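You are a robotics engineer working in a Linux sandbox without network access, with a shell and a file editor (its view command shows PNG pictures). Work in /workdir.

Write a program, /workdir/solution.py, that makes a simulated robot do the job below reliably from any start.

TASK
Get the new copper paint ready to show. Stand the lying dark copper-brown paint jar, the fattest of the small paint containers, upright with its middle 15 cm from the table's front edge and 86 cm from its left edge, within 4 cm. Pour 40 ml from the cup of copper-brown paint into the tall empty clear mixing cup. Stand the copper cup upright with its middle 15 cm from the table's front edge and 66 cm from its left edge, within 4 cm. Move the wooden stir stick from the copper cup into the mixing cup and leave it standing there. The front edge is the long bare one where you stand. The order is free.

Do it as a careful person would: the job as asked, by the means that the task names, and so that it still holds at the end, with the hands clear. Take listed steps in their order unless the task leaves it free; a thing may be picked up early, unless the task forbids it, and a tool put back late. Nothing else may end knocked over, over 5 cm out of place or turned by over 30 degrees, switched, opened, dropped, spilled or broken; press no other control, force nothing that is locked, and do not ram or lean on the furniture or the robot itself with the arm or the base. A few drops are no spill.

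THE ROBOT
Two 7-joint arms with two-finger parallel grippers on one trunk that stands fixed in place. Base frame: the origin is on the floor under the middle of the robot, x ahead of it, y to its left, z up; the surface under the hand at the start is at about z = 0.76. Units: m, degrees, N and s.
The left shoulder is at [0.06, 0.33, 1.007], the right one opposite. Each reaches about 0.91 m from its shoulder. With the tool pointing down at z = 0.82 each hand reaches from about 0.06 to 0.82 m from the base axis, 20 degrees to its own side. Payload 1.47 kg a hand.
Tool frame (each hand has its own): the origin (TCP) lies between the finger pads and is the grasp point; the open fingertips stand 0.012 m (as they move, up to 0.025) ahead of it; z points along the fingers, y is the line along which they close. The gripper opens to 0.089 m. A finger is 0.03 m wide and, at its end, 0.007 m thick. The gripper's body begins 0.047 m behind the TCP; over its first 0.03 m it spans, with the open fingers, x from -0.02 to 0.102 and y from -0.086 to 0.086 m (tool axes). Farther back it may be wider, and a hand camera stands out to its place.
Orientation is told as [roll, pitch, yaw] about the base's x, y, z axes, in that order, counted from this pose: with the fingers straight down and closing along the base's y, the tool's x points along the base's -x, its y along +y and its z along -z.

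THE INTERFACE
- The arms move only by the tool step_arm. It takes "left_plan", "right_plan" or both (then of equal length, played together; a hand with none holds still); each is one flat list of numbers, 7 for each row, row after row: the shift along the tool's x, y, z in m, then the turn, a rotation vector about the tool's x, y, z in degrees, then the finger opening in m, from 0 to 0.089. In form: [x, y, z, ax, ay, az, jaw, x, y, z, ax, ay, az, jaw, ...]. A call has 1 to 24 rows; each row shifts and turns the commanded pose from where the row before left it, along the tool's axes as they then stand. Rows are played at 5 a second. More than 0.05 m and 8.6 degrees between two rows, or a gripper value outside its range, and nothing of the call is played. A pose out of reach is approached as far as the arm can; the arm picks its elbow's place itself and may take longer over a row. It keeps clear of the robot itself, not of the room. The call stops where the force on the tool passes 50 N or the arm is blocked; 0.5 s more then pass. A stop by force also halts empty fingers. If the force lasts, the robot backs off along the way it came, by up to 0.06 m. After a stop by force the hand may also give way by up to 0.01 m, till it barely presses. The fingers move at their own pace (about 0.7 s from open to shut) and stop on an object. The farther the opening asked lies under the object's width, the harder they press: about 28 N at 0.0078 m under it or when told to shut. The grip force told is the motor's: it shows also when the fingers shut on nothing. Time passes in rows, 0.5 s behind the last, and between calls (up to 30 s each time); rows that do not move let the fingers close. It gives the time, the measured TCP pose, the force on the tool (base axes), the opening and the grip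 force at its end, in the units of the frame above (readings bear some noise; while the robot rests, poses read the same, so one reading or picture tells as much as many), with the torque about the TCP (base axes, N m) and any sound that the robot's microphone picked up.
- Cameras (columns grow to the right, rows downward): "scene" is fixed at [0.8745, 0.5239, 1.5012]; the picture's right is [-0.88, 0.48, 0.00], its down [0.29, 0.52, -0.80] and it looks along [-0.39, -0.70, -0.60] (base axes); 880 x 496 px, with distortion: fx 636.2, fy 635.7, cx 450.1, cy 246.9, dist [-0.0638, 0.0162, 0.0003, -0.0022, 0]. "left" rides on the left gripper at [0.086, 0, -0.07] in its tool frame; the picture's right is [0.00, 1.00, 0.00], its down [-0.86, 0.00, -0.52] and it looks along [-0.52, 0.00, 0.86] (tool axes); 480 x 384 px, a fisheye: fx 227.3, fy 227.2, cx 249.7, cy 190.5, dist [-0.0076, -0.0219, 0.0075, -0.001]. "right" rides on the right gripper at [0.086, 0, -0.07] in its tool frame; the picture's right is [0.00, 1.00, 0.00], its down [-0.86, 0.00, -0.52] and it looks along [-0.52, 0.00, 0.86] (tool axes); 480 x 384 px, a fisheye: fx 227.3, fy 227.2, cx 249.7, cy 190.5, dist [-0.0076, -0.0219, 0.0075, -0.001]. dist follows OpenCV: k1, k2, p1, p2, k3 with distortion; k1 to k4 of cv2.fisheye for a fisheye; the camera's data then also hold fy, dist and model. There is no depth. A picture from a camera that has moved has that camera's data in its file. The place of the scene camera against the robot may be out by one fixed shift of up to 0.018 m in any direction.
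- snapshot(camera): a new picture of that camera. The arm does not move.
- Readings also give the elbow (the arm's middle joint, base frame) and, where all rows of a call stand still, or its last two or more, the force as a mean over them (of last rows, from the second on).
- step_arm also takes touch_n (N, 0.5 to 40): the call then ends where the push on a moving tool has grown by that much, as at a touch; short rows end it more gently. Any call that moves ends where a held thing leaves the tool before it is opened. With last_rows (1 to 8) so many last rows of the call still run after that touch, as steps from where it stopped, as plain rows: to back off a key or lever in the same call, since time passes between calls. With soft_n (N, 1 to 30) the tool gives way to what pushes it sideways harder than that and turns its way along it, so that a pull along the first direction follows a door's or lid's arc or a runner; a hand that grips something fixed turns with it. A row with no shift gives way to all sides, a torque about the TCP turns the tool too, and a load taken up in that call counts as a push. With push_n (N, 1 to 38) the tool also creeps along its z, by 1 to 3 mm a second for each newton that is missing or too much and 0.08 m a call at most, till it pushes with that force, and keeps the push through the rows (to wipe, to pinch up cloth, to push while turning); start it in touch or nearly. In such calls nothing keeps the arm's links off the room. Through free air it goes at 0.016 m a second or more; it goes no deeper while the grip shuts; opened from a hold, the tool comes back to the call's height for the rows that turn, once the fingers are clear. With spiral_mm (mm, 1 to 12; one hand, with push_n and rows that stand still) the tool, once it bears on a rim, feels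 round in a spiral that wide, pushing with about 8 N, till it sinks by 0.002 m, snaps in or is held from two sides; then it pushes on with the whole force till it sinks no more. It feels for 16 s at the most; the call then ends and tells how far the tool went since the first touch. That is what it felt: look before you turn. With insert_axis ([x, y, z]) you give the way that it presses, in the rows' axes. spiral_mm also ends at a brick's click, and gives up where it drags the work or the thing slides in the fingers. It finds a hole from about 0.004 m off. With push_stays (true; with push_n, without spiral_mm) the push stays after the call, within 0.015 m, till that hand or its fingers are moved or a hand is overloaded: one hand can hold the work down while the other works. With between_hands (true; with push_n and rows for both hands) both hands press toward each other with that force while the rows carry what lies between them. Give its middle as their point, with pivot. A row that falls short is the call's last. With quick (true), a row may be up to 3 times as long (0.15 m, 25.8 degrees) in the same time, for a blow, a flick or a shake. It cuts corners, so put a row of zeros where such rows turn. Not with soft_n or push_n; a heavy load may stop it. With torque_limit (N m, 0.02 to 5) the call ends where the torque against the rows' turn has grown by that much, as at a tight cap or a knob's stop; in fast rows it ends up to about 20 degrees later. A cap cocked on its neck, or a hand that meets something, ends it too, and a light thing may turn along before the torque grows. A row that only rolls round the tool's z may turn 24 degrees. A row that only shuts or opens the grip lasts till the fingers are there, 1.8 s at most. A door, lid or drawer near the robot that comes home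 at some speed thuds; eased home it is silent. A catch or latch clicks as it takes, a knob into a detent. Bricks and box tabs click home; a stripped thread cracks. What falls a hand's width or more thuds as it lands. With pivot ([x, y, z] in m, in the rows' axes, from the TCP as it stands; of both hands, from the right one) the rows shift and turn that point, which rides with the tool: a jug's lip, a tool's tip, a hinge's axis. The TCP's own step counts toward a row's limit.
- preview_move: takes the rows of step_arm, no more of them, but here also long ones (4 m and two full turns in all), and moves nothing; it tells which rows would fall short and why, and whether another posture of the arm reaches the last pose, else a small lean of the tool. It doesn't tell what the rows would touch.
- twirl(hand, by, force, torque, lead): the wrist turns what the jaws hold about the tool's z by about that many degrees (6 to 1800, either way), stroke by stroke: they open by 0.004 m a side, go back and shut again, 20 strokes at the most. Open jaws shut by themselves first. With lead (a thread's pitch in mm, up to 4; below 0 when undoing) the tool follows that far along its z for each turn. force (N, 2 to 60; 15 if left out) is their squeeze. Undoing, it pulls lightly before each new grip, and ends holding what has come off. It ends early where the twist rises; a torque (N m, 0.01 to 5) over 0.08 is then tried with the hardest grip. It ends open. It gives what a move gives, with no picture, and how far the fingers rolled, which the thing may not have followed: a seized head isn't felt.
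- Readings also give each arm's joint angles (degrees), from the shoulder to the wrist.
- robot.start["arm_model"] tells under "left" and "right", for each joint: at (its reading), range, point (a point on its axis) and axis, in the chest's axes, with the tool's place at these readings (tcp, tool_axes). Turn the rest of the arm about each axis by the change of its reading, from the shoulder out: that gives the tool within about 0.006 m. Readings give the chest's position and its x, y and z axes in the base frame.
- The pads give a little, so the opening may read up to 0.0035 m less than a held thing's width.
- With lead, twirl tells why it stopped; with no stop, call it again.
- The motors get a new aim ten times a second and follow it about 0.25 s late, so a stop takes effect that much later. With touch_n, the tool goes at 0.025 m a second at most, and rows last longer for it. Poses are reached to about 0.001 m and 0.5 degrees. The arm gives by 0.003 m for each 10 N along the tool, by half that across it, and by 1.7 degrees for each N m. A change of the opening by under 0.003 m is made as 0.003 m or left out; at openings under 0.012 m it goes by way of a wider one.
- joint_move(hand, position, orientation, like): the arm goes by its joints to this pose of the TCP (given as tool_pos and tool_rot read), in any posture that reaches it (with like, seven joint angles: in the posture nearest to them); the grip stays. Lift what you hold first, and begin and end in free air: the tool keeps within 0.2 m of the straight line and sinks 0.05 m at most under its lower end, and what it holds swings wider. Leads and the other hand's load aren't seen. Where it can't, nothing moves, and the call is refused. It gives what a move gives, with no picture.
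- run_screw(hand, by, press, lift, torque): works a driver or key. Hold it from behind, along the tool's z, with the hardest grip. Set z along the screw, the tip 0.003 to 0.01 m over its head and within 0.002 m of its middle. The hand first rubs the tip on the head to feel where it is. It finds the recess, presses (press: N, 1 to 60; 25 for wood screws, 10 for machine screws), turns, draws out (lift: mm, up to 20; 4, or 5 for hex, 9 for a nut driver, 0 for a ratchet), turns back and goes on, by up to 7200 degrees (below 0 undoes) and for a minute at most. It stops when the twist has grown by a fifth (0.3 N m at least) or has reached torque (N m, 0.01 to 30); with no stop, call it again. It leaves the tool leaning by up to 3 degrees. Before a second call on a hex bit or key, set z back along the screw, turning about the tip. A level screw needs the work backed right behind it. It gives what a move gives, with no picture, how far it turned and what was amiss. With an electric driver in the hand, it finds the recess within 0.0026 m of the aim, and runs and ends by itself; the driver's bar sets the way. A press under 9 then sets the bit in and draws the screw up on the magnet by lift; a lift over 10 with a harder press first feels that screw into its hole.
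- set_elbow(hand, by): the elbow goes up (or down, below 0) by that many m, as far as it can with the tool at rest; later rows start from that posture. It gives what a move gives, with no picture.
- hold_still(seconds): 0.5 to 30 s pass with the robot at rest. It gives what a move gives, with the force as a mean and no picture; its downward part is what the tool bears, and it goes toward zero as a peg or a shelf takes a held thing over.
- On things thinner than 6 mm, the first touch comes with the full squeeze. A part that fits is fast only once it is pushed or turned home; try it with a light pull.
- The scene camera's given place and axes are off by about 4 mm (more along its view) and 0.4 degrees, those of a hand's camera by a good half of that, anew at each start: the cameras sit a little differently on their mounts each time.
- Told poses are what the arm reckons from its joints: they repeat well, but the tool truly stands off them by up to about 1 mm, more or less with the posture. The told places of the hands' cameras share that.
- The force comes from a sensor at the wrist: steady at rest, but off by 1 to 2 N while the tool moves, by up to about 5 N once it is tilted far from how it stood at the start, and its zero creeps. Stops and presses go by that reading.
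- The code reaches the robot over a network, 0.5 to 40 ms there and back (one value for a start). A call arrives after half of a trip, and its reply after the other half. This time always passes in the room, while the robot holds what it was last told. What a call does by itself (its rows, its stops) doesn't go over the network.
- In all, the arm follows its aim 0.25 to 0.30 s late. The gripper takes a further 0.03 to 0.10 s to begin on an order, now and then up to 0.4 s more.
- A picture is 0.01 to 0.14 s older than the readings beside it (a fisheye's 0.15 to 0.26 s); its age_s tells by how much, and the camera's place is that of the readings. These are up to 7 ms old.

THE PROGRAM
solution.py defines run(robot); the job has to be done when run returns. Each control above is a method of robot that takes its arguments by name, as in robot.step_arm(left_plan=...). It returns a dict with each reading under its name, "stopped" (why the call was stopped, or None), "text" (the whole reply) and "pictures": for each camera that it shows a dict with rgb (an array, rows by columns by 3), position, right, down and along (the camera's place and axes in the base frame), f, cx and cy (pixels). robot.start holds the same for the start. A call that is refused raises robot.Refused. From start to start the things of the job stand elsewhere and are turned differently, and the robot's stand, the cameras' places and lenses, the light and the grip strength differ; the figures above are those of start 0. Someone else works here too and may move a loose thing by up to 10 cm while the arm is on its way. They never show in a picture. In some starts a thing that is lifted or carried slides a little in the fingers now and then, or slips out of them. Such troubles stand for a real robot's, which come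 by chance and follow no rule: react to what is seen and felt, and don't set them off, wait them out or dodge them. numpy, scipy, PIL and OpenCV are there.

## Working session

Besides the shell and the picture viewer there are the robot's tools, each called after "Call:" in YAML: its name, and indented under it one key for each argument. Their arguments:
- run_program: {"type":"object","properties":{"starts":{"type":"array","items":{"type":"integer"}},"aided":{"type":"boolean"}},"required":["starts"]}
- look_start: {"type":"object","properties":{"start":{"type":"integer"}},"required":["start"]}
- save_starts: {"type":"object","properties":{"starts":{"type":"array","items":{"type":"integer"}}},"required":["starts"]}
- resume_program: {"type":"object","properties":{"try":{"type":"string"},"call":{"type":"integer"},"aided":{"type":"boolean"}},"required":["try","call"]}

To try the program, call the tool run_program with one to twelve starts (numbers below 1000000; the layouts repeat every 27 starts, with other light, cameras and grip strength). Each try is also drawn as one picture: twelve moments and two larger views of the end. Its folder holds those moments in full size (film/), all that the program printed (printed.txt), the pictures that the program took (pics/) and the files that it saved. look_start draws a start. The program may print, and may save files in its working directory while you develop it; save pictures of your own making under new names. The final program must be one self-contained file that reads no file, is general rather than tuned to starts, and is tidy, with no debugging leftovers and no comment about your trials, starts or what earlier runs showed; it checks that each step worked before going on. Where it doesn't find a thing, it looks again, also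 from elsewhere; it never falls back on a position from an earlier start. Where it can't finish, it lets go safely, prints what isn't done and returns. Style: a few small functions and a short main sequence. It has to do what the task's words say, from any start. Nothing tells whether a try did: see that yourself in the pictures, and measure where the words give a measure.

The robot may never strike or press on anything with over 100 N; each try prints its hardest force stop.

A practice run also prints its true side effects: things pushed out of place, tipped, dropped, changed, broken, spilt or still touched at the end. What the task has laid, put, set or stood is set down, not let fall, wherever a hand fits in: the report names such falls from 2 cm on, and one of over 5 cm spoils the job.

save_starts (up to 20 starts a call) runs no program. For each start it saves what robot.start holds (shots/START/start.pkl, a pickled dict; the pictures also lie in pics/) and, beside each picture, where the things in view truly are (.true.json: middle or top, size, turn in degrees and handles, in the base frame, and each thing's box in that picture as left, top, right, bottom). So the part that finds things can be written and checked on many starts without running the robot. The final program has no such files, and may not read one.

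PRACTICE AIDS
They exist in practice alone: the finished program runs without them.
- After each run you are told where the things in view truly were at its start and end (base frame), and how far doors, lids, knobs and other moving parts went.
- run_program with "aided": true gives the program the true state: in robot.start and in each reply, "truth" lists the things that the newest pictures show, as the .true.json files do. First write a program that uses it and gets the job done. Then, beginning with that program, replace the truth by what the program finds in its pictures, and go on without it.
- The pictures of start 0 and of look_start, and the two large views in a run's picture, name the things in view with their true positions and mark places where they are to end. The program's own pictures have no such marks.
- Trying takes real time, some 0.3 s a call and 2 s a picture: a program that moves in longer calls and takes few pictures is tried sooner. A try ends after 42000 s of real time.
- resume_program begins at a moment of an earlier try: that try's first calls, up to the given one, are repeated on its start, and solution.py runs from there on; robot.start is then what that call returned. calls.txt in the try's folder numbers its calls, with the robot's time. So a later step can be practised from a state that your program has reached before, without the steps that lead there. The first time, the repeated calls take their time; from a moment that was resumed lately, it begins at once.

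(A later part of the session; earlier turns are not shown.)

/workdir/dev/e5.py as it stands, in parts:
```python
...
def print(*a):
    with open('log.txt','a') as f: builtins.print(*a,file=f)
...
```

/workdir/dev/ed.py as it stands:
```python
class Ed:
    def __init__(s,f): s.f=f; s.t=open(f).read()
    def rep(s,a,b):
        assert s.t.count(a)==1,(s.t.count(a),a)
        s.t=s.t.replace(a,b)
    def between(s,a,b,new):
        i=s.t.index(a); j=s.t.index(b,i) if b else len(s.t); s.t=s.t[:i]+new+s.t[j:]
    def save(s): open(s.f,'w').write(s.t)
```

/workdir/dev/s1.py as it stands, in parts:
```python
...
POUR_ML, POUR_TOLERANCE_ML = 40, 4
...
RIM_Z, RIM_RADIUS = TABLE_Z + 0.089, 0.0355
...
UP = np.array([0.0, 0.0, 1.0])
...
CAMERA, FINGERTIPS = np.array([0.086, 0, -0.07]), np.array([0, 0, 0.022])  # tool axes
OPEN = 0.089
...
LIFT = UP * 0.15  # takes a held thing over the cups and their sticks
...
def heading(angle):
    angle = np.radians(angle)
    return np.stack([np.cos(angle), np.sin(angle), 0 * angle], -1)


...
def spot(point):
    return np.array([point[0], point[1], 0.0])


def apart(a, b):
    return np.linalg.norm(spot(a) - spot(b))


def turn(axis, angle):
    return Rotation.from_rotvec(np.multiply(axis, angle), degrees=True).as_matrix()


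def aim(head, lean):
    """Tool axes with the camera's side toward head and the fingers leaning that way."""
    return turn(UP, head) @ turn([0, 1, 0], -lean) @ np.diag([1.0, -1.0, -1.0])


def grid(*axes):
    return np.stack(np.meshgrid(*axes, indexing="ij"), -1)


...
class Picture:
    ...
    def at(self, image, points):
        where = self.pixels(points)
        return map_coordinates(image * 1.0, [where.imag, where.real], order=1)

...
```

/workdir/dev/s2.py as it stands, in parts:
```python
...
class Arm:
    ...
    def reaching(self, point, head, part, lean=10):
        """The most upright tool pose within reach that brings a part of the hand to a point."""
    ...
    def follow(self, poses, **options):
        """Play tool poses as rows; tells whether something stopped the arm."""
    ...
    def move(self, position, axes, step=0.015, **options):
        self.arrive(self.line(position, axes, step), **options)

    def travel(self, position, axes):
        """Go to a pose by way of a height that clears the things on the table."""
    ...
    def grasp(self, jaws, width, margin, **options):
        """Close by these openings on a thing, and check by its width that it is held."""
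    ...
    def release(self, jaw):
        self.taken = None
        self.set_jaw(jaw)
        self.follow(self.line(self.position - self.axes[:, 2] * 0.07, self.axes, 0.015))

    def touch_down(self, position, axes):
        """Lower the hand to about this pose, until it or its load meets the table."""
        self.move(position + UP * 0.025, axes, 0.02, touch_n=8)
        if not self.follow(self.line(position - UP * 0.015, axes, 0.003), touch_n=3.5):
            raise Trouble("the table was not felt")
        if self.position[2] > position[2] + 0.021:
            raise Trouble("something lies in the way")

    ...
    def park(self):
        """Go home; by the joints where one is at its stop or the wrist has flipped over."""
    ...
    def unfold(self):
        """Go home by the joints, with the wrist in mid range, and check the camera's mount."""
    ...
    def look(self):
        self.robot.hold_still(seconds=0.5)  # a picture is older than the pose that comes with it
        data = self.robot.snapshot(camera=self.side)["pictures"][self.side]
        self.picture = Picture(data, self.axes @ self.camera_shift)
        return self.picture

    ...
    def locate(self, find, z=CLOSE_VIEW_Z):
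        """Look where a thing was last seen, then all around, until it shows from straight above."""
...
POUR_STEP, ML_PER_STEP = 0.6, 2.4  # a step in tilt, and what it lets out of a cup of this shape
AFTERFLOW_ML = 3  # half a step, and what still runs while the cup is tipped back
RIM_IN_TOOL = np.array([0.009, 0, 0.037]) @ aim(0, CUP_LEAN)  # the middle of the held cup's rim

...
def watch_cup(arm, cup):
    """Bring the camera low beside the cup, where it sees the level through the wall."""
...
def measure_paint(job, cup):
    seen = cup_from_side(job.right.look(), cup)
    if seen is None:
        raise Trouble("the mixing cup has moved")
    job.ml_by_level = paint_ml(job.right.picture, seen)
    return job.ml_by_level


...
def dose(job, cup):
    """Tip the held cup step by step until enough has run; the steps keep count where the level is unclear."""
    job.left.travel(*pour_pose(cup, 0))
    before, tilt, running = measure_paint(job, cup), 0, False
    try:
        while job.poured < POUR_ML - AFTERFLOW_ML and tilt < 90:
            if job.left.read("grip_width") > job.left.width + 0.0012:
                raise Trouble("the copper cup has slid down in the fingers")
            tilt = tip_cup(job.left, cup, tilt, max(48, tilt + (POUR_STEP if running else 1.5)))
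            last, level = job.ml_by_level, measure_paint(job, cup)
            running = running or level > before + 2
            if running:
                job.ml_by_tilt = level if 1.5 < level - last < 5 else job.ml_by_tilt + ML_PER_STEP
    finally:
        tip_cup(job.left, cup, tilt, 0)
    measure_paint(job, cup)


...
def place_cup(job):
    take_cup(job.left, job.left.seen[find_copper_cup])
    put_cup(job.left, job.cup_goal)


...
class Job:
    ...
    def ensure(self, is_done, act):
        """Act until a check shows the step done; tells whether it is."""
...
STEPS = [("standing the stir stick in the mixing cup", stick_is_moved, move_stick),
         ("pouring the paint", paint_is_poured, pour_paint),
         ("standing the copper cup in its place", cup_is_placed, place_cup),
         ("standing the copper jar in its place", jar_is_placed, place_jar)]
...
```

View /tmp/levels.png

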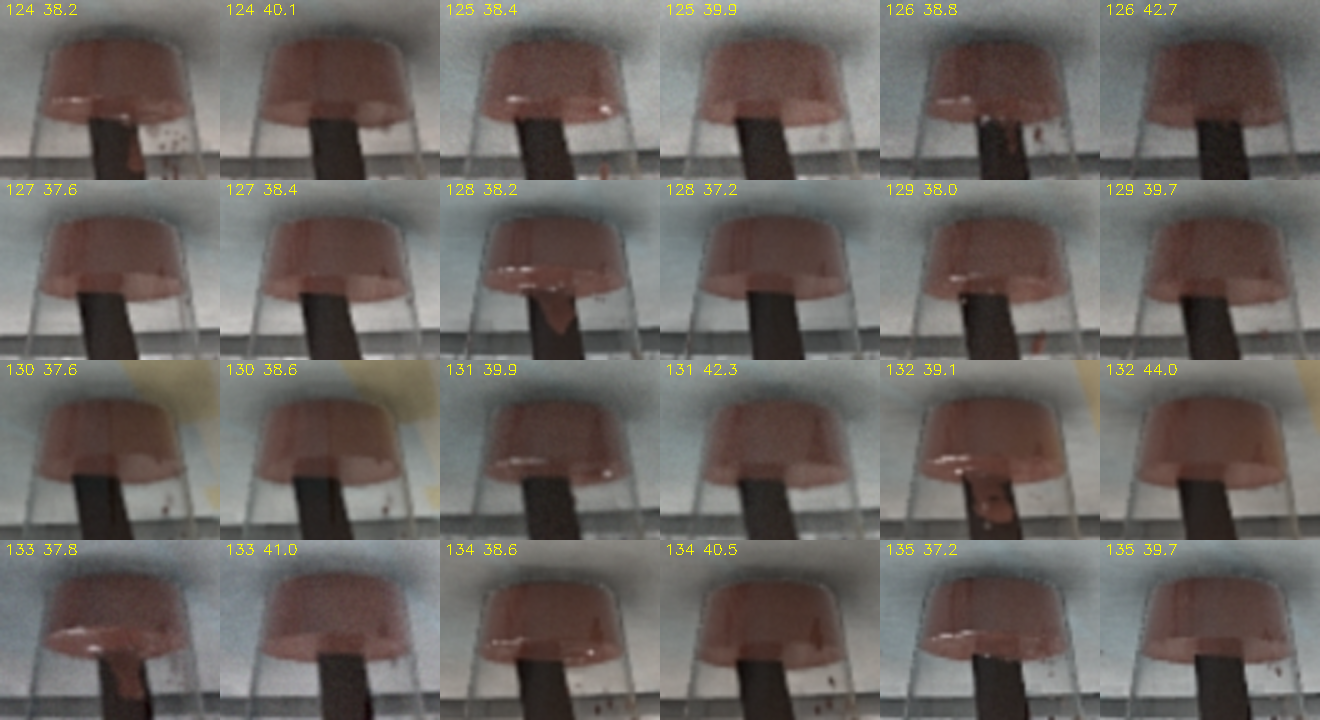

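```bash
cd /workdir && cp solution.py dev/good_033.py && cat dev/weigh.py; echo -------; cat dev/weigh2.py; ls runs/*/scale*.png; for d in $(ls runs/*/scale*.png | xargs -n1 dirname | sort -u); do echo == $d; cat $d/printed.txt | cut -c1-200 | head -8; done; tail -3 runs/033_start132/calls.txt runs/033_start128/calls.txt 2>/dev/null || (tail -n 3 runs/033_start132/calls.txt; tail -n 3 runs/033_start128/calls.txt)
```

```text
def _weigh(job,tag,back):
    job.left.park(); a=job.right; a.seen[find_mixing_cup]=job.left.seen[find_mixing_cup]; cup=a.locate(find_mixing_cup)
    sc=job.jar_goal+[0.25,-0.55,0]; R=aim(-10,63)
    P=lambda c,dz: spot(c)+UP*(RIM_Z+dz)-R@RIM_IN_TOOL
    def carry(p,q):
        a.travel(p-R[:,2]*0.08,R); a.move(p,R); a.grasp([0.072,0.057],0.063,0.006); a.move(p+LIFT,R,0.02)
        a.move(spot(p+q)/2*[0,1,0]+[0.48,0,p[2]]+LIFT,R,0.025); a.move(q+LIFT,R,0.025); a.touch_down(q,R); a.release(OPEN)
    carry(P(cup,0),P(sc,0.018))
    a.travel(*a.reaching(sc+[-0.12,0,1.04],0,CAMERA,lean=25)); job.robot.hold_still(seconds=2); pic=a.look()
    import cv2
    t=np.arange(-0.05,0.05,0.0004); g=grid(-t[50:200],-t,0.78)[:,:,0]+sc+[-0.1,0,0]
    cv2.imwrite(f'scale_{tag}.png',np.dstack([pic.at(pic.data['rgb'][...,k],g) for k in(2,1,0)]).astype(np.uint8))
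    if back: carry(P(sc,0.018),P(cup,0))
    a.park()
def run(robot):
    global POUR_ML
    POUR_ML=[12,40,24,40,12,46][int(abs(robot.start['left_tool_pos'][0])*1e4)%6]; print('target',POUR_ML)
    job=Job(robot); job.ensure(table_is_measured,measure_table); job.ensure(*STEPS[0][1:])
    _weigh(job,'a',True)
    for n,c,a in STEPS[1:]: print(n,job.ensure(c,a))
    print('poured',job.poured); _weigh(job,'b',False)
-------

def run(robot):
    import cv2
    job=Job(robot); job.ensure(table_is_measured,measure_table); job.cup_goal=job.cup_goal+[0.05,0.12,0]
    for n,c,a in STEPS[:2]: print(n,job.ensure(c,a))
    print('poured',job.poured)
    job.left.park(); a=job.right; a.park(); a.seen[find_mixing_cup]=job.left.seen[find_mixing_cup]; cup=a.locate(find_mixing_cup)
    sc=job.jar_goal+[0.25,-0.55,0]; R=aim(-10,63)
    P=lambda c,dz: spot(c)+UP*(RIM_Z+dz)-R@RIM_IN_TOOL
    def take(p):
        a.travel(p-R[:,2]*0.08,R); a.move(p,R); a.grasp([0.072,0.056],0.063,0.007); a.move(p+LIFT,R,0.02)
    q=P(sc,0.018); mid=np.array([0.5,sc[1]+0.22,q[2]+0.15])
    def weigh(tag):
        a.move(mid,R,0.025); a.move(q+LIFT,R,0.025); a.touch_down(q,R); a.release(OPEN)
        a.travel(*a.reaching(sc+[-0.12,0,1.04],0,CAMERA,lean=25)); job.robot.hold_still(seconds=2); pic=a.look()
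        t=np.arange(-0.05,0.05,0.0004); g=grid(-t[50:200],-t,0.78)[:,:,0]+sc+[-0.1,0,0]
        cv2.imwrite(f'scale_{tag}.png',np.dstack([pic.at(pic.data['rgb'][...,k],g) for k in(2,1,0)]).astype(np.uint8))
    take(P(cup,0)); weigh('a')
    take(q); a.move(mid,R,0.025)
    a.follow([(mid,turn(heading(-10),t)@R) for t in list(range(3,66,3))+list(np.arange(66,89,0.5))]); robot.hold_still(seconds=20)
    a.follow([(mid,turn(heading(-10),t)@R) for t in range(87,-1,-3)])
    weigh('b'); a.park()
runs/012_start11/scale_a.png
runs/012_start11/scale_b.png
runs/012_start12/scale_a.png
runs/012_start12/scale_b.png
runs/012_start13/scale_a.png
runs/012_start13/scale_b.png
runs/012_start14/scale_a.png
runs/012_start14/scale_b.png
runs/012_start15/scale_a.png
runs/012_start15/scale_b.png
runs/012_start16/scale_a.png
runs/012_start16/scale_b.png
runs/012_start17/scale_a.png
runs/012_start17/scale_b.png
runs/012_start18/scale_a.png
runs/012_start18/scale_b.png
runs/013_start19/scale_a.png
runs/013_start19/scale_b.png
runs/013_start20/scale_a.png
runs/013_start20/scale_b.png
runs/013_start21/scale_a.png
runs/013_start21/scale_b.png
runs/013_start23/scale_a.png
runs/013_start23/scale_b.png
runs/013_start24/scale_a.png
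runs/013_start24/scale_b.png
runs/013_start26/scale_a.png
runs/013_start26/scale_b.png
runs/017_start29/scale_a.png
runs/018_start10/scale_a.png
runs/018_start2/scale_a.png
runs/018_start22/scale_a.png
runs/018_start31/scale_a.png
runs/018_start33/scale_a.png
runs/018_start7/scale_a.png
== runs/012_start11
target 12
pouring the paint True
standing the copper cup in its place True
standing the copper jar in its place True
poured 9.559668917235632
== runs/012_start12
target 12
pouring the paint True
standing the copper cup in its place True
standing the copper jar in its place True
poured 14.358167512358573
== runs/012_start13
target 24
pouring the paint True
standing the copper cup in its place True
standing the copper jar in its place True
poured 26.326741084927242
== runs/012_start14
target 12
pouring the paint True
standing the copper cup in its place True
standing the copper jar in its place True
poured 11.39002428356858
== runs/012_start15
target 40
pouring the paint True
standing the copper cup in its place True
standing the copper jar in its place True
poured 40.3283716032244
== runs/012_start16
target 12
pouring the paint True
standing the copper cup in its place True
standing the copper jar in its place True
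poured 12.1274827902698
== runs/012_start17
target 12
pouring the paint True
standing the copper cup in its place True
standing the copper jar in its place True
poured 12.497354405249068
== runs/012_start18
target 12
pouring the paint True
standing the copper cup in its place True
standing the copper jar in its place True
poured 12.867988641844997
== runs/013_start19
standing the stir stick in the mixing cup True
pouring the paint True
poured 38.2107725665921
== runs/013_start20
standing the stir stick in the mixing cup True
pouring the paint True
poured 37.78969691835013
== runs/013_start21
standing the stir stick in the mixing cup True
pouring the paint True
poured 39.05536566596604
== runs/013_start23
move_stick: the copper cup has moved
standing the stir stick in the mixing cup True
pouring the paint True
poured 38.63266188733136
== runs/013_start24
standing the stir stick in the mixing cup True
pouring the paint True
poured 39.05536566596604
== runs/013_start26
standing the stir stick in the mixing cup True
pouring the paint True
poured 37.36943415720729
== runs/017_start29
level 38.843911920324565
== runs/018_start10
SCENARIO weigh
level 42.466410627059325 tilt 40.32772420225831
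== runs/018_start2
SCENARIO weigh
level 40.11569352002097 tilt 39.93188960743572
== runs/018_start22
SCENARIO weigh
level 40.54125408630024 tilt 39.1247561462209
== runs/018_start31
SCENARIO weigh
level 42.251684127270785 tilt 39.267023222431305
== runs/018_start33
SCENARIO weigh
level 40.75434106742268 tilt 41.18534981861387
== runs/018_start7
SCENARIO weigh
level 40.754341067422686 tilt 39.17963363220554
187 252.4 s hold_still
188 252.4 s snapshot
189 254.9 s step_arm
191 250.3 s hold_still
192 250.3 s snapshot
193 253.6 s step_arm
```

```bash
cd /workdir && cat > dev/weigh4.py <<'EOF'


def run(robot):
    import cv2
    job=Job(robot); job.left.park(); job.right.park(); job.ensure(table_is_measured,measure_table)
    cc=job.left.locate(find_copper_cup)
    if apart(cc,job.cup_goal)<0.03:
        job.cup_goal=job.cup_goal+[0.05,0.12,0]; place_cup(job)
    job.left.locate(find_mixing_cup); job.left.park()
    a=job.right; a.seen[find_mixing_cup]=job.left.seen[find_mixing_cup]; cup=a.locate(find_mixing_cup)
    a.park(); watch_cup(a,cup); print('level',[round(float(measure_paint(job,cup)),1) for _ in range(3)]); a.release(OPEN); a.park(); a.unfold()
    sc=job.jar_goal+[0.25,-0.55,0]; R=aim(-10,63)
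    P=lambda c,dz: spot(c)+UP*(RIM_Z+dz)-R@RIM_IN_TOOL
    p=P(cup,0); a.travel(p-R[:,2]*0.08,R); a.move(p,R); a.grasp([0.072,0.0575],0.063,0.007); a.move(p+LIFT,R,0.02)
    q=P(sc,0.018); mid=np.array([0.5,sc[1]+0.22,q[2]+0.15])
    a.move(mid,R,0.025); a.move(q+LIFT,R,0.025); a.touch_down(q,R); a.release(OPEN)
    a.travel(*a.reaching(sc+[-0.12,0,1.04],0,CAMERA,lean=25)); job.robot.hold_still(seconds=2); pic=a.look()
    t=np.arange(-0.05,0.05,0.0004); g=grid(-t[50:200],-t,0.78)[:,:,0]+sc+[-0.1,0,0]
    cv2.imwrite('scale_a.png',np.dstack([pic.at(pic.data['rgb'][...,k],g) for k in(2,1,0)]).astype(np.uint8))
EOF
cat dev/s1.py dev/s2.py dev/weigh4.py > solution.py
for s in 132 128; do echo $s; sed -n 22,45p runs/033_start$s/calls.txt | tr '\n' ';'; echo; sed -n 126,150p runs/033_start$s/calls.txt | tr '\n' ';'; echo; done
```

```text
132
22 29.0 s hold_still;23 29.0 s snapshot;24 32.3 s step_arm;25 33.3 s hold_still;26 33.4 s snapshot;27 35.0 s step_arm;28 36.8 s step_arm;29 39.0 s step_arm;30 44.2 s step_arm;31 45.2 s hold_still;32 45.2 s snapshot;33 48.3 s step_arm;34 49.9 s step_arm;35 51.4 s step_arm;36 53.2 s step_arm;37 54.2 s hold_still;38 54.2 s snapshot;39 55.6 s hold_still;40 55.6 s snapshot;41 58.3 s step_arm;42 59.4 s hold_still;43 59.4 s snapshot;44 63.9 s step_arm;45 64.9 s hold_still;
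126 135.8 s step_arm;127 136.8 s hold_still;128 136.8 s snapshot;129 142.3 s step_arm;130 143.3 s hold_still;131 143.3 s snapshot;132 145.7 s step_arm;133 151.3 s step_arm;134 154.6 s step_arm;135 156.2 s step_arm;136 157.8 s step_arm;137 159.1 s step_arm;138 160.7 s step_arm;139 161.7 s step_arm;140 166.0 s step_arm;141 167.3 s step_arm;142 170.1 s step_arm;143 171.1 s hold_still;144 171.1 s snapshot;145 173.7 s step_arm;146 175.9 s step_arm;147 176.9 s hold_still;148 176.9 s snapshot;149 179.4 s step_arm;150 180.4 s hold_still;
128
22 27.7 s hold_still;23 27.7 s snapshot;24 30.2 s step_arm;25 31.2 s hold_still;26 31.2 s snapshot;27 33.0 s step_arm;28 35.6 s step_arm;29 37.8 s step_arm;30 43.1 s step_arm;31 44.1 s hold_still;32 44.1 s snapshot;33 47.0 s step_arm;34 48.5 s step_arm;35 50.1 s step_arm;36 51.8 s step_arm;37 52.8 s hold_still;38 52.8 s snapshot;39 54.2 s hold_still;40 54.2 s snapshot;41 55.8 s step_arm;42 56.8 s hold_still;43 56.8 s snapshot;44 61.3 s step_arm;45 62.3 s hold_still;
126 131.4 s step_arm;127 132.4 s hold_still;128 132.4 s snapshot;129 133.4 s step_arm;130 134.4 s hold_still;131 134.5 s snapshot;132 139.9 s step_arm;133 140.9 s step_arm;134 141.9 s hold_still;135 141.9 s snapshot;136 144.3 s step_arm;137 149.9 s step_arm;138 152.9 s step_arm;139 154.7 s step_arm;140 156.2 s step_arm;141 157.6 s step_arm;142 159.2 s step_arm;143 160.1 s step_arm;144 164.3 s step_arm;145 165.6 s step_arm;146 169.2 s step_arm;147 170.2 s hold_still;148 170.3 s snapshot;149 173.6 s step_arm;150 175.8 s step_arm;
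```

Call:
resume_program:
  try: "033_start132"
  call: 138

```text
start 132: the program ran to its end; ended at 299 s after 87 calls; force stops 0; side effects: cup pour was pushed out of place; picture: runs/034_start132/film.png
truly, at the start (base frame, m): copper paint jar middle [0.792, -0.242, 0.787], turned -88.0 degrees; bare table front top [0.317, -0.25, 0.76], turned -90.0 degrees; copper paint cup middle [0.669, 0.005, 0.806], turned -90.0 degrees; empty mixing cup middle [0.503, -0.118, 0.806], turned -106.0 degrees; copper stir stick middle [0.666, 0.024, 0.831], turned -169.0 degrees; cup pour top [0.503, -0.118, 0.766], turned -106.0 degrees
truly, at the end (base frame, m): copper paint jar middle [0.792, -0.242, 0.787], turned -88.0 degrees; bare table front top [0.317, -0.25, 0.76], turned -90.0 degrees; copper paint cup middle [0.39, 0.116, 0.804], turned -133.0 degrees; empty mixing cup middle [0.593, -0.751, 0.824], turned -109.0 degrees; copper stir stick middle [0.583, -0.766, 0.848], turned 144.0 degrees; cup pour top [0.593, -0.751, 0.784], turned -109.0 degrees; kitchen scale tare button middle [0.489, -0.805, 0.781], slid to -0.0 (shut 0.0, open 0.002); kitchen scale middle [0.575, -0.75, 0.771], turned -90.0 degrees; spinner switch middle [0.458, -1.01, 0.784], turned to -12.0 degrees (shut -12.0, open 12.0); spinner plate middle [0.615, -1.01, 0.819], turned to -0.0 degrees (shut 0.0, open 360.0); small riser cup middle [0.57, 0.3, 0.788], turned -90.0 degrees; small riser cup middle [0.57, 0.47, 0.788], turned -90.0 degrees; paint spinner middle [0.615, -1.01, 0.815], turned -90.0 degrees; blank canvas middle [0.655, 0.385, 0.819], turned -90.0 degrees; white stir stick middle [0.673, -0.497, 0.825], turned -103.0 degrees; measuring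 jug middle [0.697, -0.515, 0.822], turned 133.0 degrees
truly, parts that move: kitchen scale tare button slides from 0 (shut) to 2 (open) mm: -0 at the start, -0 to -0 on the way, -0 at the end; teal bottle lid turns from 0 (shut) to 150 (open) degrees: 0 at the start, 0 to 0 on the way, 0 at the end; spinner plate turns from 0 (shut) to 360 (open) degrees: -0 at the start, -0 to -0 on the way, -0 at the end; spinner switch turns from -12 (shut) to 12 (open) degrees: -12 at the start, -12 to -12 on the way, -12 at the end
level [42.9, 43.1, 43.3]
```

Call:
resume_program:
  try: "033_start132"
  call: 36

```text
start 132: the program ran to its end; ended at 154 s after 66 calls; force stops 0; side effects: cup pour was pushed out of place; picture: runs/035_start132/film.png
truly, at the start (base frame, m): copper paint jar middle [0.792, -0.242, 0.787], turned -88.0 degrees; bare table front top [0.317, -0.25, 0.76], turned -90.0 degrees; copper paint cup middle [0.669, 0.005, 0.806], turned -90.0 degrees; empty mixing cup middle [0.503, -0.118, 0.806], turned -106.0 degrees; copper stir stick middle [0.666, 0.024, 0.831], turned -169.0 degrees; cup pour top [0.503, -0.118, 0.766], turned -106.0 degrees
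truly, at the end (base frame, m): copper paint jar middle [0.792, -0.242, 0.787], turned -88.0 degrees; bare table front top [0.317, -0.25, 0.76], turned -90.0 degrees; copper paint cup middle [0.668, 0.007, 0.806], turned -90.0 degrees; empty mixing cup middle [0.598, -0.752, 0.824], turned -109.0 degrees; copper stir stick middle [0.588, -0.767, 0.849], turned 141.0 degrees; cup pour top [0.598, -0.752, 0.784], turned -109.0 degrees; kitchen scale tare button middle [0.489, -0.805, 0.781], slid to -0.0 (shut 0.0, open 0.002); kitchen scale middle [0.575, -0.75, 0.771], turned -90.0 degrees; spinner switch middle [0.458, -1.01, 0.784], turned to -12.0 degrees (shut -12.0, open 12.0); spinner plate middle [0.615, -1.01, 0.819], turned to -0.0 degrees (shut 0.0, open 360.0); small riser cup middle [0.57, 0.3, 0.788], turned -90.0 degrees; small riser cup middle [0.57, 0.47, 0.788], turned -90.0 degrees; paint spinner middle [0.615, -1.01, 0.815], turned -90.0 degrees; blank canvas middle [0.655, 0.385, 0.819], turned -90.0 degrees; white stir stick middle [0.673, -0.497, 0.825], turned -103.0 degrees; measuring jug middle [0.697, -0.515, 0.822], turned 133.0 degrees
truly, parts that move: kitchen scale tare button slides from 0 (shut) to 2 (open) mm: -0 at the start, -0 to -0 on the way, -0 at the end; teal bottle lid turns from 0 (shut) to 150 (open) degrees: 0 at the start, 0 to 0 on the way, 0 at the end; spinner plate turns from 0 (shut) to 360 (open) degrees: -0 at the start, -0 to -0 on the way, -0 at the end; spinner switch turns from -12 (shut) to 12 (open) degrees: -12 at the start, -12 to -12 on the way, -12 at the end
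level [0.0, 0.0, 0.0]
```

Call:
resume_program:
  try: "033_start128"
  call: 142

```text
start 128: the program ran to its end; ended at 299 s after 87 calls; force stops 0; side effects: cup pour was pushed out of place; picture: runs/036_start128/film.png
truly, at the start (base frame, m): copper paint jar middle [0.792, -0.242, 0.787], turned -88.0 degrees; bare table front top [0.317, -0.25, 0.76], turned -90.0 degrees; copper paint cup middle [0.669, 0.005, 0.806], turned -90.0 degrees; empty mixing cup middle [0.545, -0.08, 0.806], turned -14.0 degrees; copper stir stick middle [0.666, 0.024, 0.831], turned -169.0 degrees; cup pour top [0.545, -0.08, 0.766], turned -14.0 degrees; small riser cup middle [0.57, 0.3, 0.788], turned -90.0 degrees; teal stir stick middle [0.673, -0.076, 0.831], turned 176.0 degrees
truly, at the end (base frame, m): copper paint jar middle [0.792, -0.242, 0.787], turned -88.0 degrees; bare table front top [0.317, -0.25, 0.76], turned -90.0 degrees; copper paint cup middle [0.39, 0.118, 0.804], turned -131.0 degrees; empty mixing cup middle [0.593, -0.749, 0.824], turned -12.0 degrees; copper stir stick middle [0.587, -0.767, 0.848], turned 160.0 degrees; cup pour top [0.593, -0.749, 0.784], turned -12.0 degrees; kitchen scale tare button middle [0.489, -0.805, 0.781], slid to -0.0 (shut 0.0, open 0.002); kitchen scale middle [0.575, -0.75, 0.771], turned -90.0 degrees; spinner switch middle [0.458, -1.01, 0.784], turned to -12.0 degrees (shut -12.0, open 12.0); spinner plate middle [0.615, -1.01, 0.819], turned to -0.0 degrees (shut 0.0, open 360.0); small riser cup middle [0.57, 0.3, 0.788], turned -90.0 degrees; small riser cup middle [0.57, 0.47, 0.788], turned -90.0 degrees; paint spinner middle [0.615, -1.01, 0.815], turned -90.0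 degrees; blank canvas middle [0.655, 0.385, 0.819], turned -90.0 degrees; white stir stick middle [0.673, -0.497, 0.825], turned -103.0 degrees; measuring jug middle [0.697, -0.515, 0.822], turned 133.0 degrees
truly, parts that move: kitchen scale tare button slides from 0 (shut) to 2 (open) mm: -0 at the start, -0 to -0 on the way, -0 at the end; teal bottle lid turns from 0 (shut) to 150 (open) degrees: 0 at the start, 0 to 0 on the way, 0 at the end; spinner plate turns from 0 (shut) to 360 (open) degrees: -0 at the start, -0 to -0 on the way, -0 at the end; spinner switch turns from -12 (shut) to 12 (open) degrees: -12 at the start, -12 to -12 on the way, -12 at the end
level [36.1, 35.9, 35.9]
```

Call:
resume_program:
  try: "033_start128"
  call: 36

```text
start 128: the program ran to its end; ended at 153 s after 66 calls; force stops 0; side effects: cup pour was pushed out of place; picture: runs/037_start128/film.png
truly, at the start (base frame, m): copper paint jar middle [0.792, -0.242, 0.787], turned -88.0 degrees; bare table front top [0.317, -0.25, 0.76], turned -90.0 degrees; copper paint cup middle [0.669, 0.005, 0.806], turned -90.0 degrees; empty mixing cup middle [0.545, -0.08, 0.806], turned -14.0 degrees; copper stir stick middle [0.666, 0.024, 0.831], turned -169.0 degrees; cup pour top [0.545, -0.08, 0.766], turned -14.0 degrees; small riser cup middle [0.57, 0.3, 0.788], turned -90.0 degrees; teal stir stick middle [0.673, -0.076, 0.831], turned 176.0 degrees
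truly, at the end (base frame, m): copper paint jar middle [0.792, -0.242, 0.787], turned -88.0 degrees; bare table front top [0.317, -0.25, 0.76], turned -90.0 degrees; copper paint cup middle [0.669, 0.007, 0.806], turned -91.0 degrees; empty mixing cup middle [0.592, -0.748, 0.824], turned -12.0 degrees; copper stir stick middle [0.585, -0.765, 0.849], turned 161.0 degrees; cup pour top [0.592, -0.748, 0.784], turned -12.0 degrees; kitchen scale tare button middle [0.489, -0.805, 0.781], slid to -0.0 (shut 0.0, open 0.002); kitchen scale middle [0.575, -0.75, 0.771], turned -90.0 degrees; spinner switch middle [0.458, -1.01, 0.784], turned to -12.0 degrees (shut -12.0, open 12.0); small riser cup middle [0.57, 0.3, 0.788], turned -90.0 degrees; spinner plate middle [0.615, -1.01, 0.819], turned to -0.0 degrees (shut 0.0, open 360.0); small riser cup middle [0.57, 0.47, 0.788], turned -90.0 degrees; blank canvas middle [0.655, 0.385, 0.819], turned -90.0 degrees; paint spinner middle [0.615, -1.01, 0.815], turned -90.0 degrees; white stir stick middle [0.673, -0.497, 0.825], turned -103.0 degrees; measuring jug middle [0.697, -0.515, 0.822], turned 133.0 degrees
truly, parts that move: kitchen scale tare button slides from 0 (shut) to 2 (open) mm: -0 at the start, -0 to -0 on the way, -0 at the end; teal bottle lid turns from 0 (shut) to 150 (open) degrees: 0 at the start, 0 to 0 on the way, 0 at the end; spinner plate turns from 0 (shut) to 360 (open) degrees: -0 at the start, -0 to -0 on the way, -0 at the end; spinner switch turns from -12 (shut) to 12 (open) degrees: -12 at the start, -12 to -12 on the way, -12 at the end
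level [0.0, 0.0, 0.0]
```

```bash
cd /workdir && cp dev/good_033.py solution.py && python3 - <<'EOF'
import glob,cv2,numpy as np
fs=sorted(glob.glob('runs/03[4-7]_*/scale_*.png'))+sorted(glob.glob('runs/01[2378]_*/scale_*.png'))
T=[]
for f in fs:
    t=cv2.resize(cv2.imread(f),(200,120)); cv2.putText(t,f[5:].replace('start','').replace('/scale','').replace('.png',''),(3,13),0,0.45,(0,255,255),1); T.append(t)
while len(T)%6: T.append(T[0]*0)
cv2.imwrite('/tmp/scales.png',np.vstack([np.hstack(T[i:i+6]) for i in range(0,len(T),6)]))
EOF
```

```text
(no output)
```

View /tmp/scales.png

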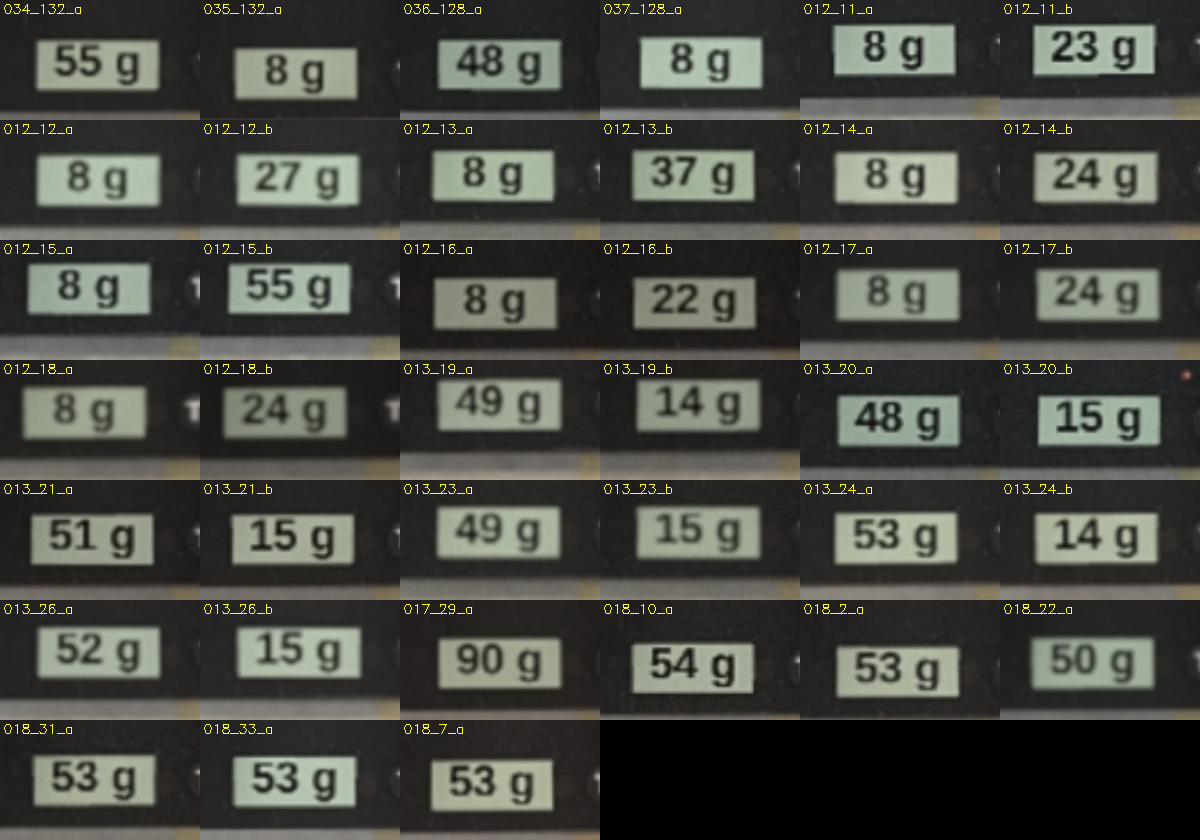

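```bash
cd /workdir && grep -rIl -i "spil" runs --include=*.txt | head; cat dev/flow.py | head -40; echo ----; sed -n 1,200p dev/trouble.py | grep -n "weigh" ; echo ---; for f in dev/g1.py dev/g2.py dev/g3.py dev/g4.py; do echo "== $f"; head -12 $f | cut -c1-220; done
```

```text
import glob,re,numpy as np,pickle
from scipy.optimize import least_squares
S=[]
for R in sorted(glob.glob('runs/01[45]_*')):
    snaps=[float(l.split()[1]) for l in open(R+'/calls.txt') if 'snapshot' in l]; o=[]; tilt=None
    for l in open(R+'/log.txt'):
        if l.startswith('t='): t=float(l.split()[0][2:])
        if l.startswith('PIC'): n=int(l.split()[1])
        if 'SEE tip_cup' in l: tilt=float(l.split()[-1]); te=t
        if 'SEE paint_ml' in l and tilt is not None:
            o.append((te,tilt,snaps[n],float(l.split()[-1])))
            if tilt==0: break
    if 'start29' in R: o=[x for x in o if 0<x[1]<72.2]
    if len(o)>5: S.append(np.array(o))
def sim(o,k,c,p,th0):
    T=[o[0,0]-4];A=[0]
    for (te,tl,ts,v) in o:
        d=0.2*(int(abs(tl-A[-1])/3)+2); T+= [te-0.22-d,te-0.22]; A+=[A[-1],tl]
    t=np.arange(o[0,0],o[-1,2],0.1); th=np.interp(t,T,A); V=0; out=[]
    for a in th: V+=0.1*c*(max(k*(a-th0)-V,0)/10)**p; out.append(V)
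    return np.interp(o[:,2]-0.5,t,out)
def res(x): return np.concatenate([(sim(o,*x[:3],t0)-o[:,3])*(o[:,3]>8)+np.maximum(sim(o,*x[:3],t0)-9,0)*(o[:,3]<=8) for o,t0 in zip(S,x[3:])])
if __name__=='__main__':
    t0=[o[o[:,3]>0][0,1]-6 for o in S]
    r=least_squares(res,[4,2,1.5]+t0,bounds=([1,.1,.5]+[40]*len(S),[9,20,5]+[70]*len(S)),loss='soft_l1'); x=r.x; print(x.round(2),res(x)[res(x)!=0].std())
    for o,t in list(zip(S,x[3:]))[8:16]: print((o[:,3]-sim(o,*x[:3],t))[o[:,3]>0].round(1))
----
53: 'redo':[],'weigh':[],
80:    elif name=='weigh':
---
== dev/g1.py
import sys,pickle,glob,re,numpy as np
sys.path.insert(0,'/workdir'); 
exec(open('/workdir/dev/s1.py').read())
G={'012_start11':15,'012_start12':19,'012_start13':29,'012_start14':16,'012_start15':47,'012_start16':14,'012_start17':16,'012_start18':16,'013_start19':41,'013_start20':40,'013_start21':43,'013_start23':41,'013_start24'
D=[]
for k,g in G.items():
    R='/workdir/runs/'+k; S=[]
    for l in open(R+'/log.txt'):
        if l.startswith('PIC'): n=int(l.split()[1])
        if 'SEE cup_from_side' in l: S.append((n,np.array(re.search(r'\[(.*)\]',l).group(1).split(),float)))
    n,c=S[-1]; d=pickle.load(open(f'{R}/p{n:02d}_right.pkl','rb'))
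    t=[t for t in d['truth'] if t['name']=='empty mixing cup'][0]
== dev/g2.py
import glob,pickle,re,numpy as np
from multiprocessing import Pool
A,B={},{}
exec(open('dev/s1_old.py').read(),A); exec(open('dev/s1.py').read(),B)
def one(R):
    out=[]
    for l in open(R+'/log.txt'):
        if l.startswith('PIC'): n=int(l.split()[1])
        if 'SEE cup_from_side [' in l: cup=np.array([float(v) for v in l[l.index('[')+1:l.index(']')].split()])
        if 'SEE paint_ml' in l and float(l.split()[-1])>0:
            d=pickle.load(open(f'{R}/p{n:02d}_right.pkl','rb')); p=B['Picture'](d,d['shift'])
            out.append((n,A['paint_ml'](p,cup),B['paint_ml'](p,cup)))
== dev/g3.py
import pickle,numpy as np
exec(open('dev/s1.py').read())
for R,ns in(('runs/021_start34',(35,36,37,38,41)),('runs/018_start27',None),('runs/021_start36',None)):
  for l in open(R+'/log.txt'):
    if l.startswith('PIC'): n=int(l.split()[1])
    if 'SEE cup_from_side [' in l: cup=np.array([float(v) for v in l[l.index('[')+1:l.index(']')].split()])
    if 'SEE paint_ml' in l and float(l.split()[-1])>0 and (ns is None or n in ns):
        d=pickle.load(open(f'{R}/p{n:02d}_right.pkl','rb')); p=Picture(d,d['shift'])
        h=np.arange(-0.006,0.03,0.0005); arc=heading(bearing(p.eye-cup)+np.r_[125:150:2,211:236:2])
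        pts=cup+UP*FLOOR_Z+arc*FLOOR_RADIUS+h[:,None,None]*(arc*FLARE+UP)
        print(n,''.join(str(int(v*9.9)) for v in p.at(p.copper,pts).mean(-1)),round(paint_ml(p,cup),1))
  print()
== dev/g4.py
import glob,pickle,numpy as np
src=open('dev/s1.py').read().replace("    if score < 0.45 or abs(nearer)","    S.append((score,nearer*1e3,aside*1e3))\n    if score < 0.45 or abs(nearer)")
S=[]; exec(src)
for R in sorted(glob.glob('runs/032_*')+glob.glob('runs/029_*')+glob.glob('runs/021_*')):
    k=0; S.clear()
    for l in open(R+'/log.txt'):
        if l.startswith('PIC'): n=int(l.split()[1])
        if 'SEE find_mixing_cup [' in l: cup=np.array([float(v) for v in l[l.index('[')+1:l.index(']')].split()])
        if 'SEE cup_from_side' in l and k<2:
            k+=1; d=pickle.load(open(f'{R}/p{n:02d}_right.pkl','rb')); cup_from_side(Picture(d,d['shift']),cup)
    print(R[5:],' | '.join('%.2f %5.1f %5.1f'%s for s in S))
```

```bash
cd /workdir && cat > /tmp/e2.py <<'EOF'
import sys; sys.path.insert(0,'/workdir/dev')
from ed import Ed
e=Ed('/workdir/dev/s2.py')
e.rep("AFTERFLOW_ML = 3  # half a step, and what still runs while the cup is tipped back\n",
      "AFTERFLOW_ML = 1.7  # half a step, and what still runs while the cup is tipped back\nSLOW_ML = 13  # the last part, where the stream is left to die down before each reading\n")
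e.rep("""            last, level = job.ml_by_level, measure_paint(job, cup)
""","""            if job.poured > POUR_ML - SLOW_ML:
                job.robot.hold_still(seconds=3)
            last, level = job.ml_by_level, measure_paint(job, cup)
""")
e.save()
EOF
python3 /tmp/e2.py && cat > dev/weigh5.py <<'EOF'


def run(robot):
    import cv2
    job=Job(robot); job.ensure(table_is_measured,measure_table); job.cup_goal=job.cup_goal+[0.05,0.12,0]
    for n,c,a in STEPS[:2]: job.ensure(c,a)
    print('level',round(job.ml_by_level,1),'tilt',round(job.ml_by_tilt,1))
    job.left.park(); a=job.right; a.park(); a.seen[find_mixing_cup]=job.left.seen[find_mixing_cup]; cup=a.locate(find_mixing_cup)
    sc=job.jar_goal+[0.25,-0.55,0]; R=aim(-10,63)
    P=lambda c,dz: spot(c)+UP*(RIM_Z+dz)-R@RIM_IN_TOOL
    def take(p):
        a.travel(p-R[:,2]*0.08,R); a.move(p,R); a.grasp([0.072,0.0575],0.063,0.007); a.move(p+LIFT,R,0.02)
    q=P(sc,0.018); mid=np.array([0.5,sc[1]+0.22,q[2]+0.15])
    def weigh(tag):
        a.move(mid,R,0.025); a.move(q+LIFT,R,0.025); a.touch_down(q,R); a.release(OPEN)
        a.travel(*a.reaching(sc+[-0.12,0,1.04],0,CAMERA,lean=25)); job.robot.hold_still(seconds=2); pic=a.look()
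        t=np.arange(-0.05,0.05,0.0004); g=grid(-t[50:200],-t,0.78)[:,:,0]+sc+[-0.1,0,0]
        cv2.imwrite(f'scale_{tag}.png',np.dstack([pic.at(pic.data['rgb'][...,k],g) for k in(2,1,0)]).astype(np.uint8))
    take(P(cup,0)); weigh('a')
    take(q); a.move(mid,R,0.025)
    a.follow([(mid,turn(heading(-10),t)@R) for t in list(range(3,66,3))+list(np.arange(66,89,0.5))]); robot.hold_still(seconds=10)
    a.follow([(mid,turn(heading(-10),t)@R) for t in range(87,-1,-3)])
    weigh('b')
EOF
cat dev/s1.py dev/s2.py dev/dbg.py dev/weigh5.py > solution.py && python3 -c "import solution"
```

```text
(no output)
```

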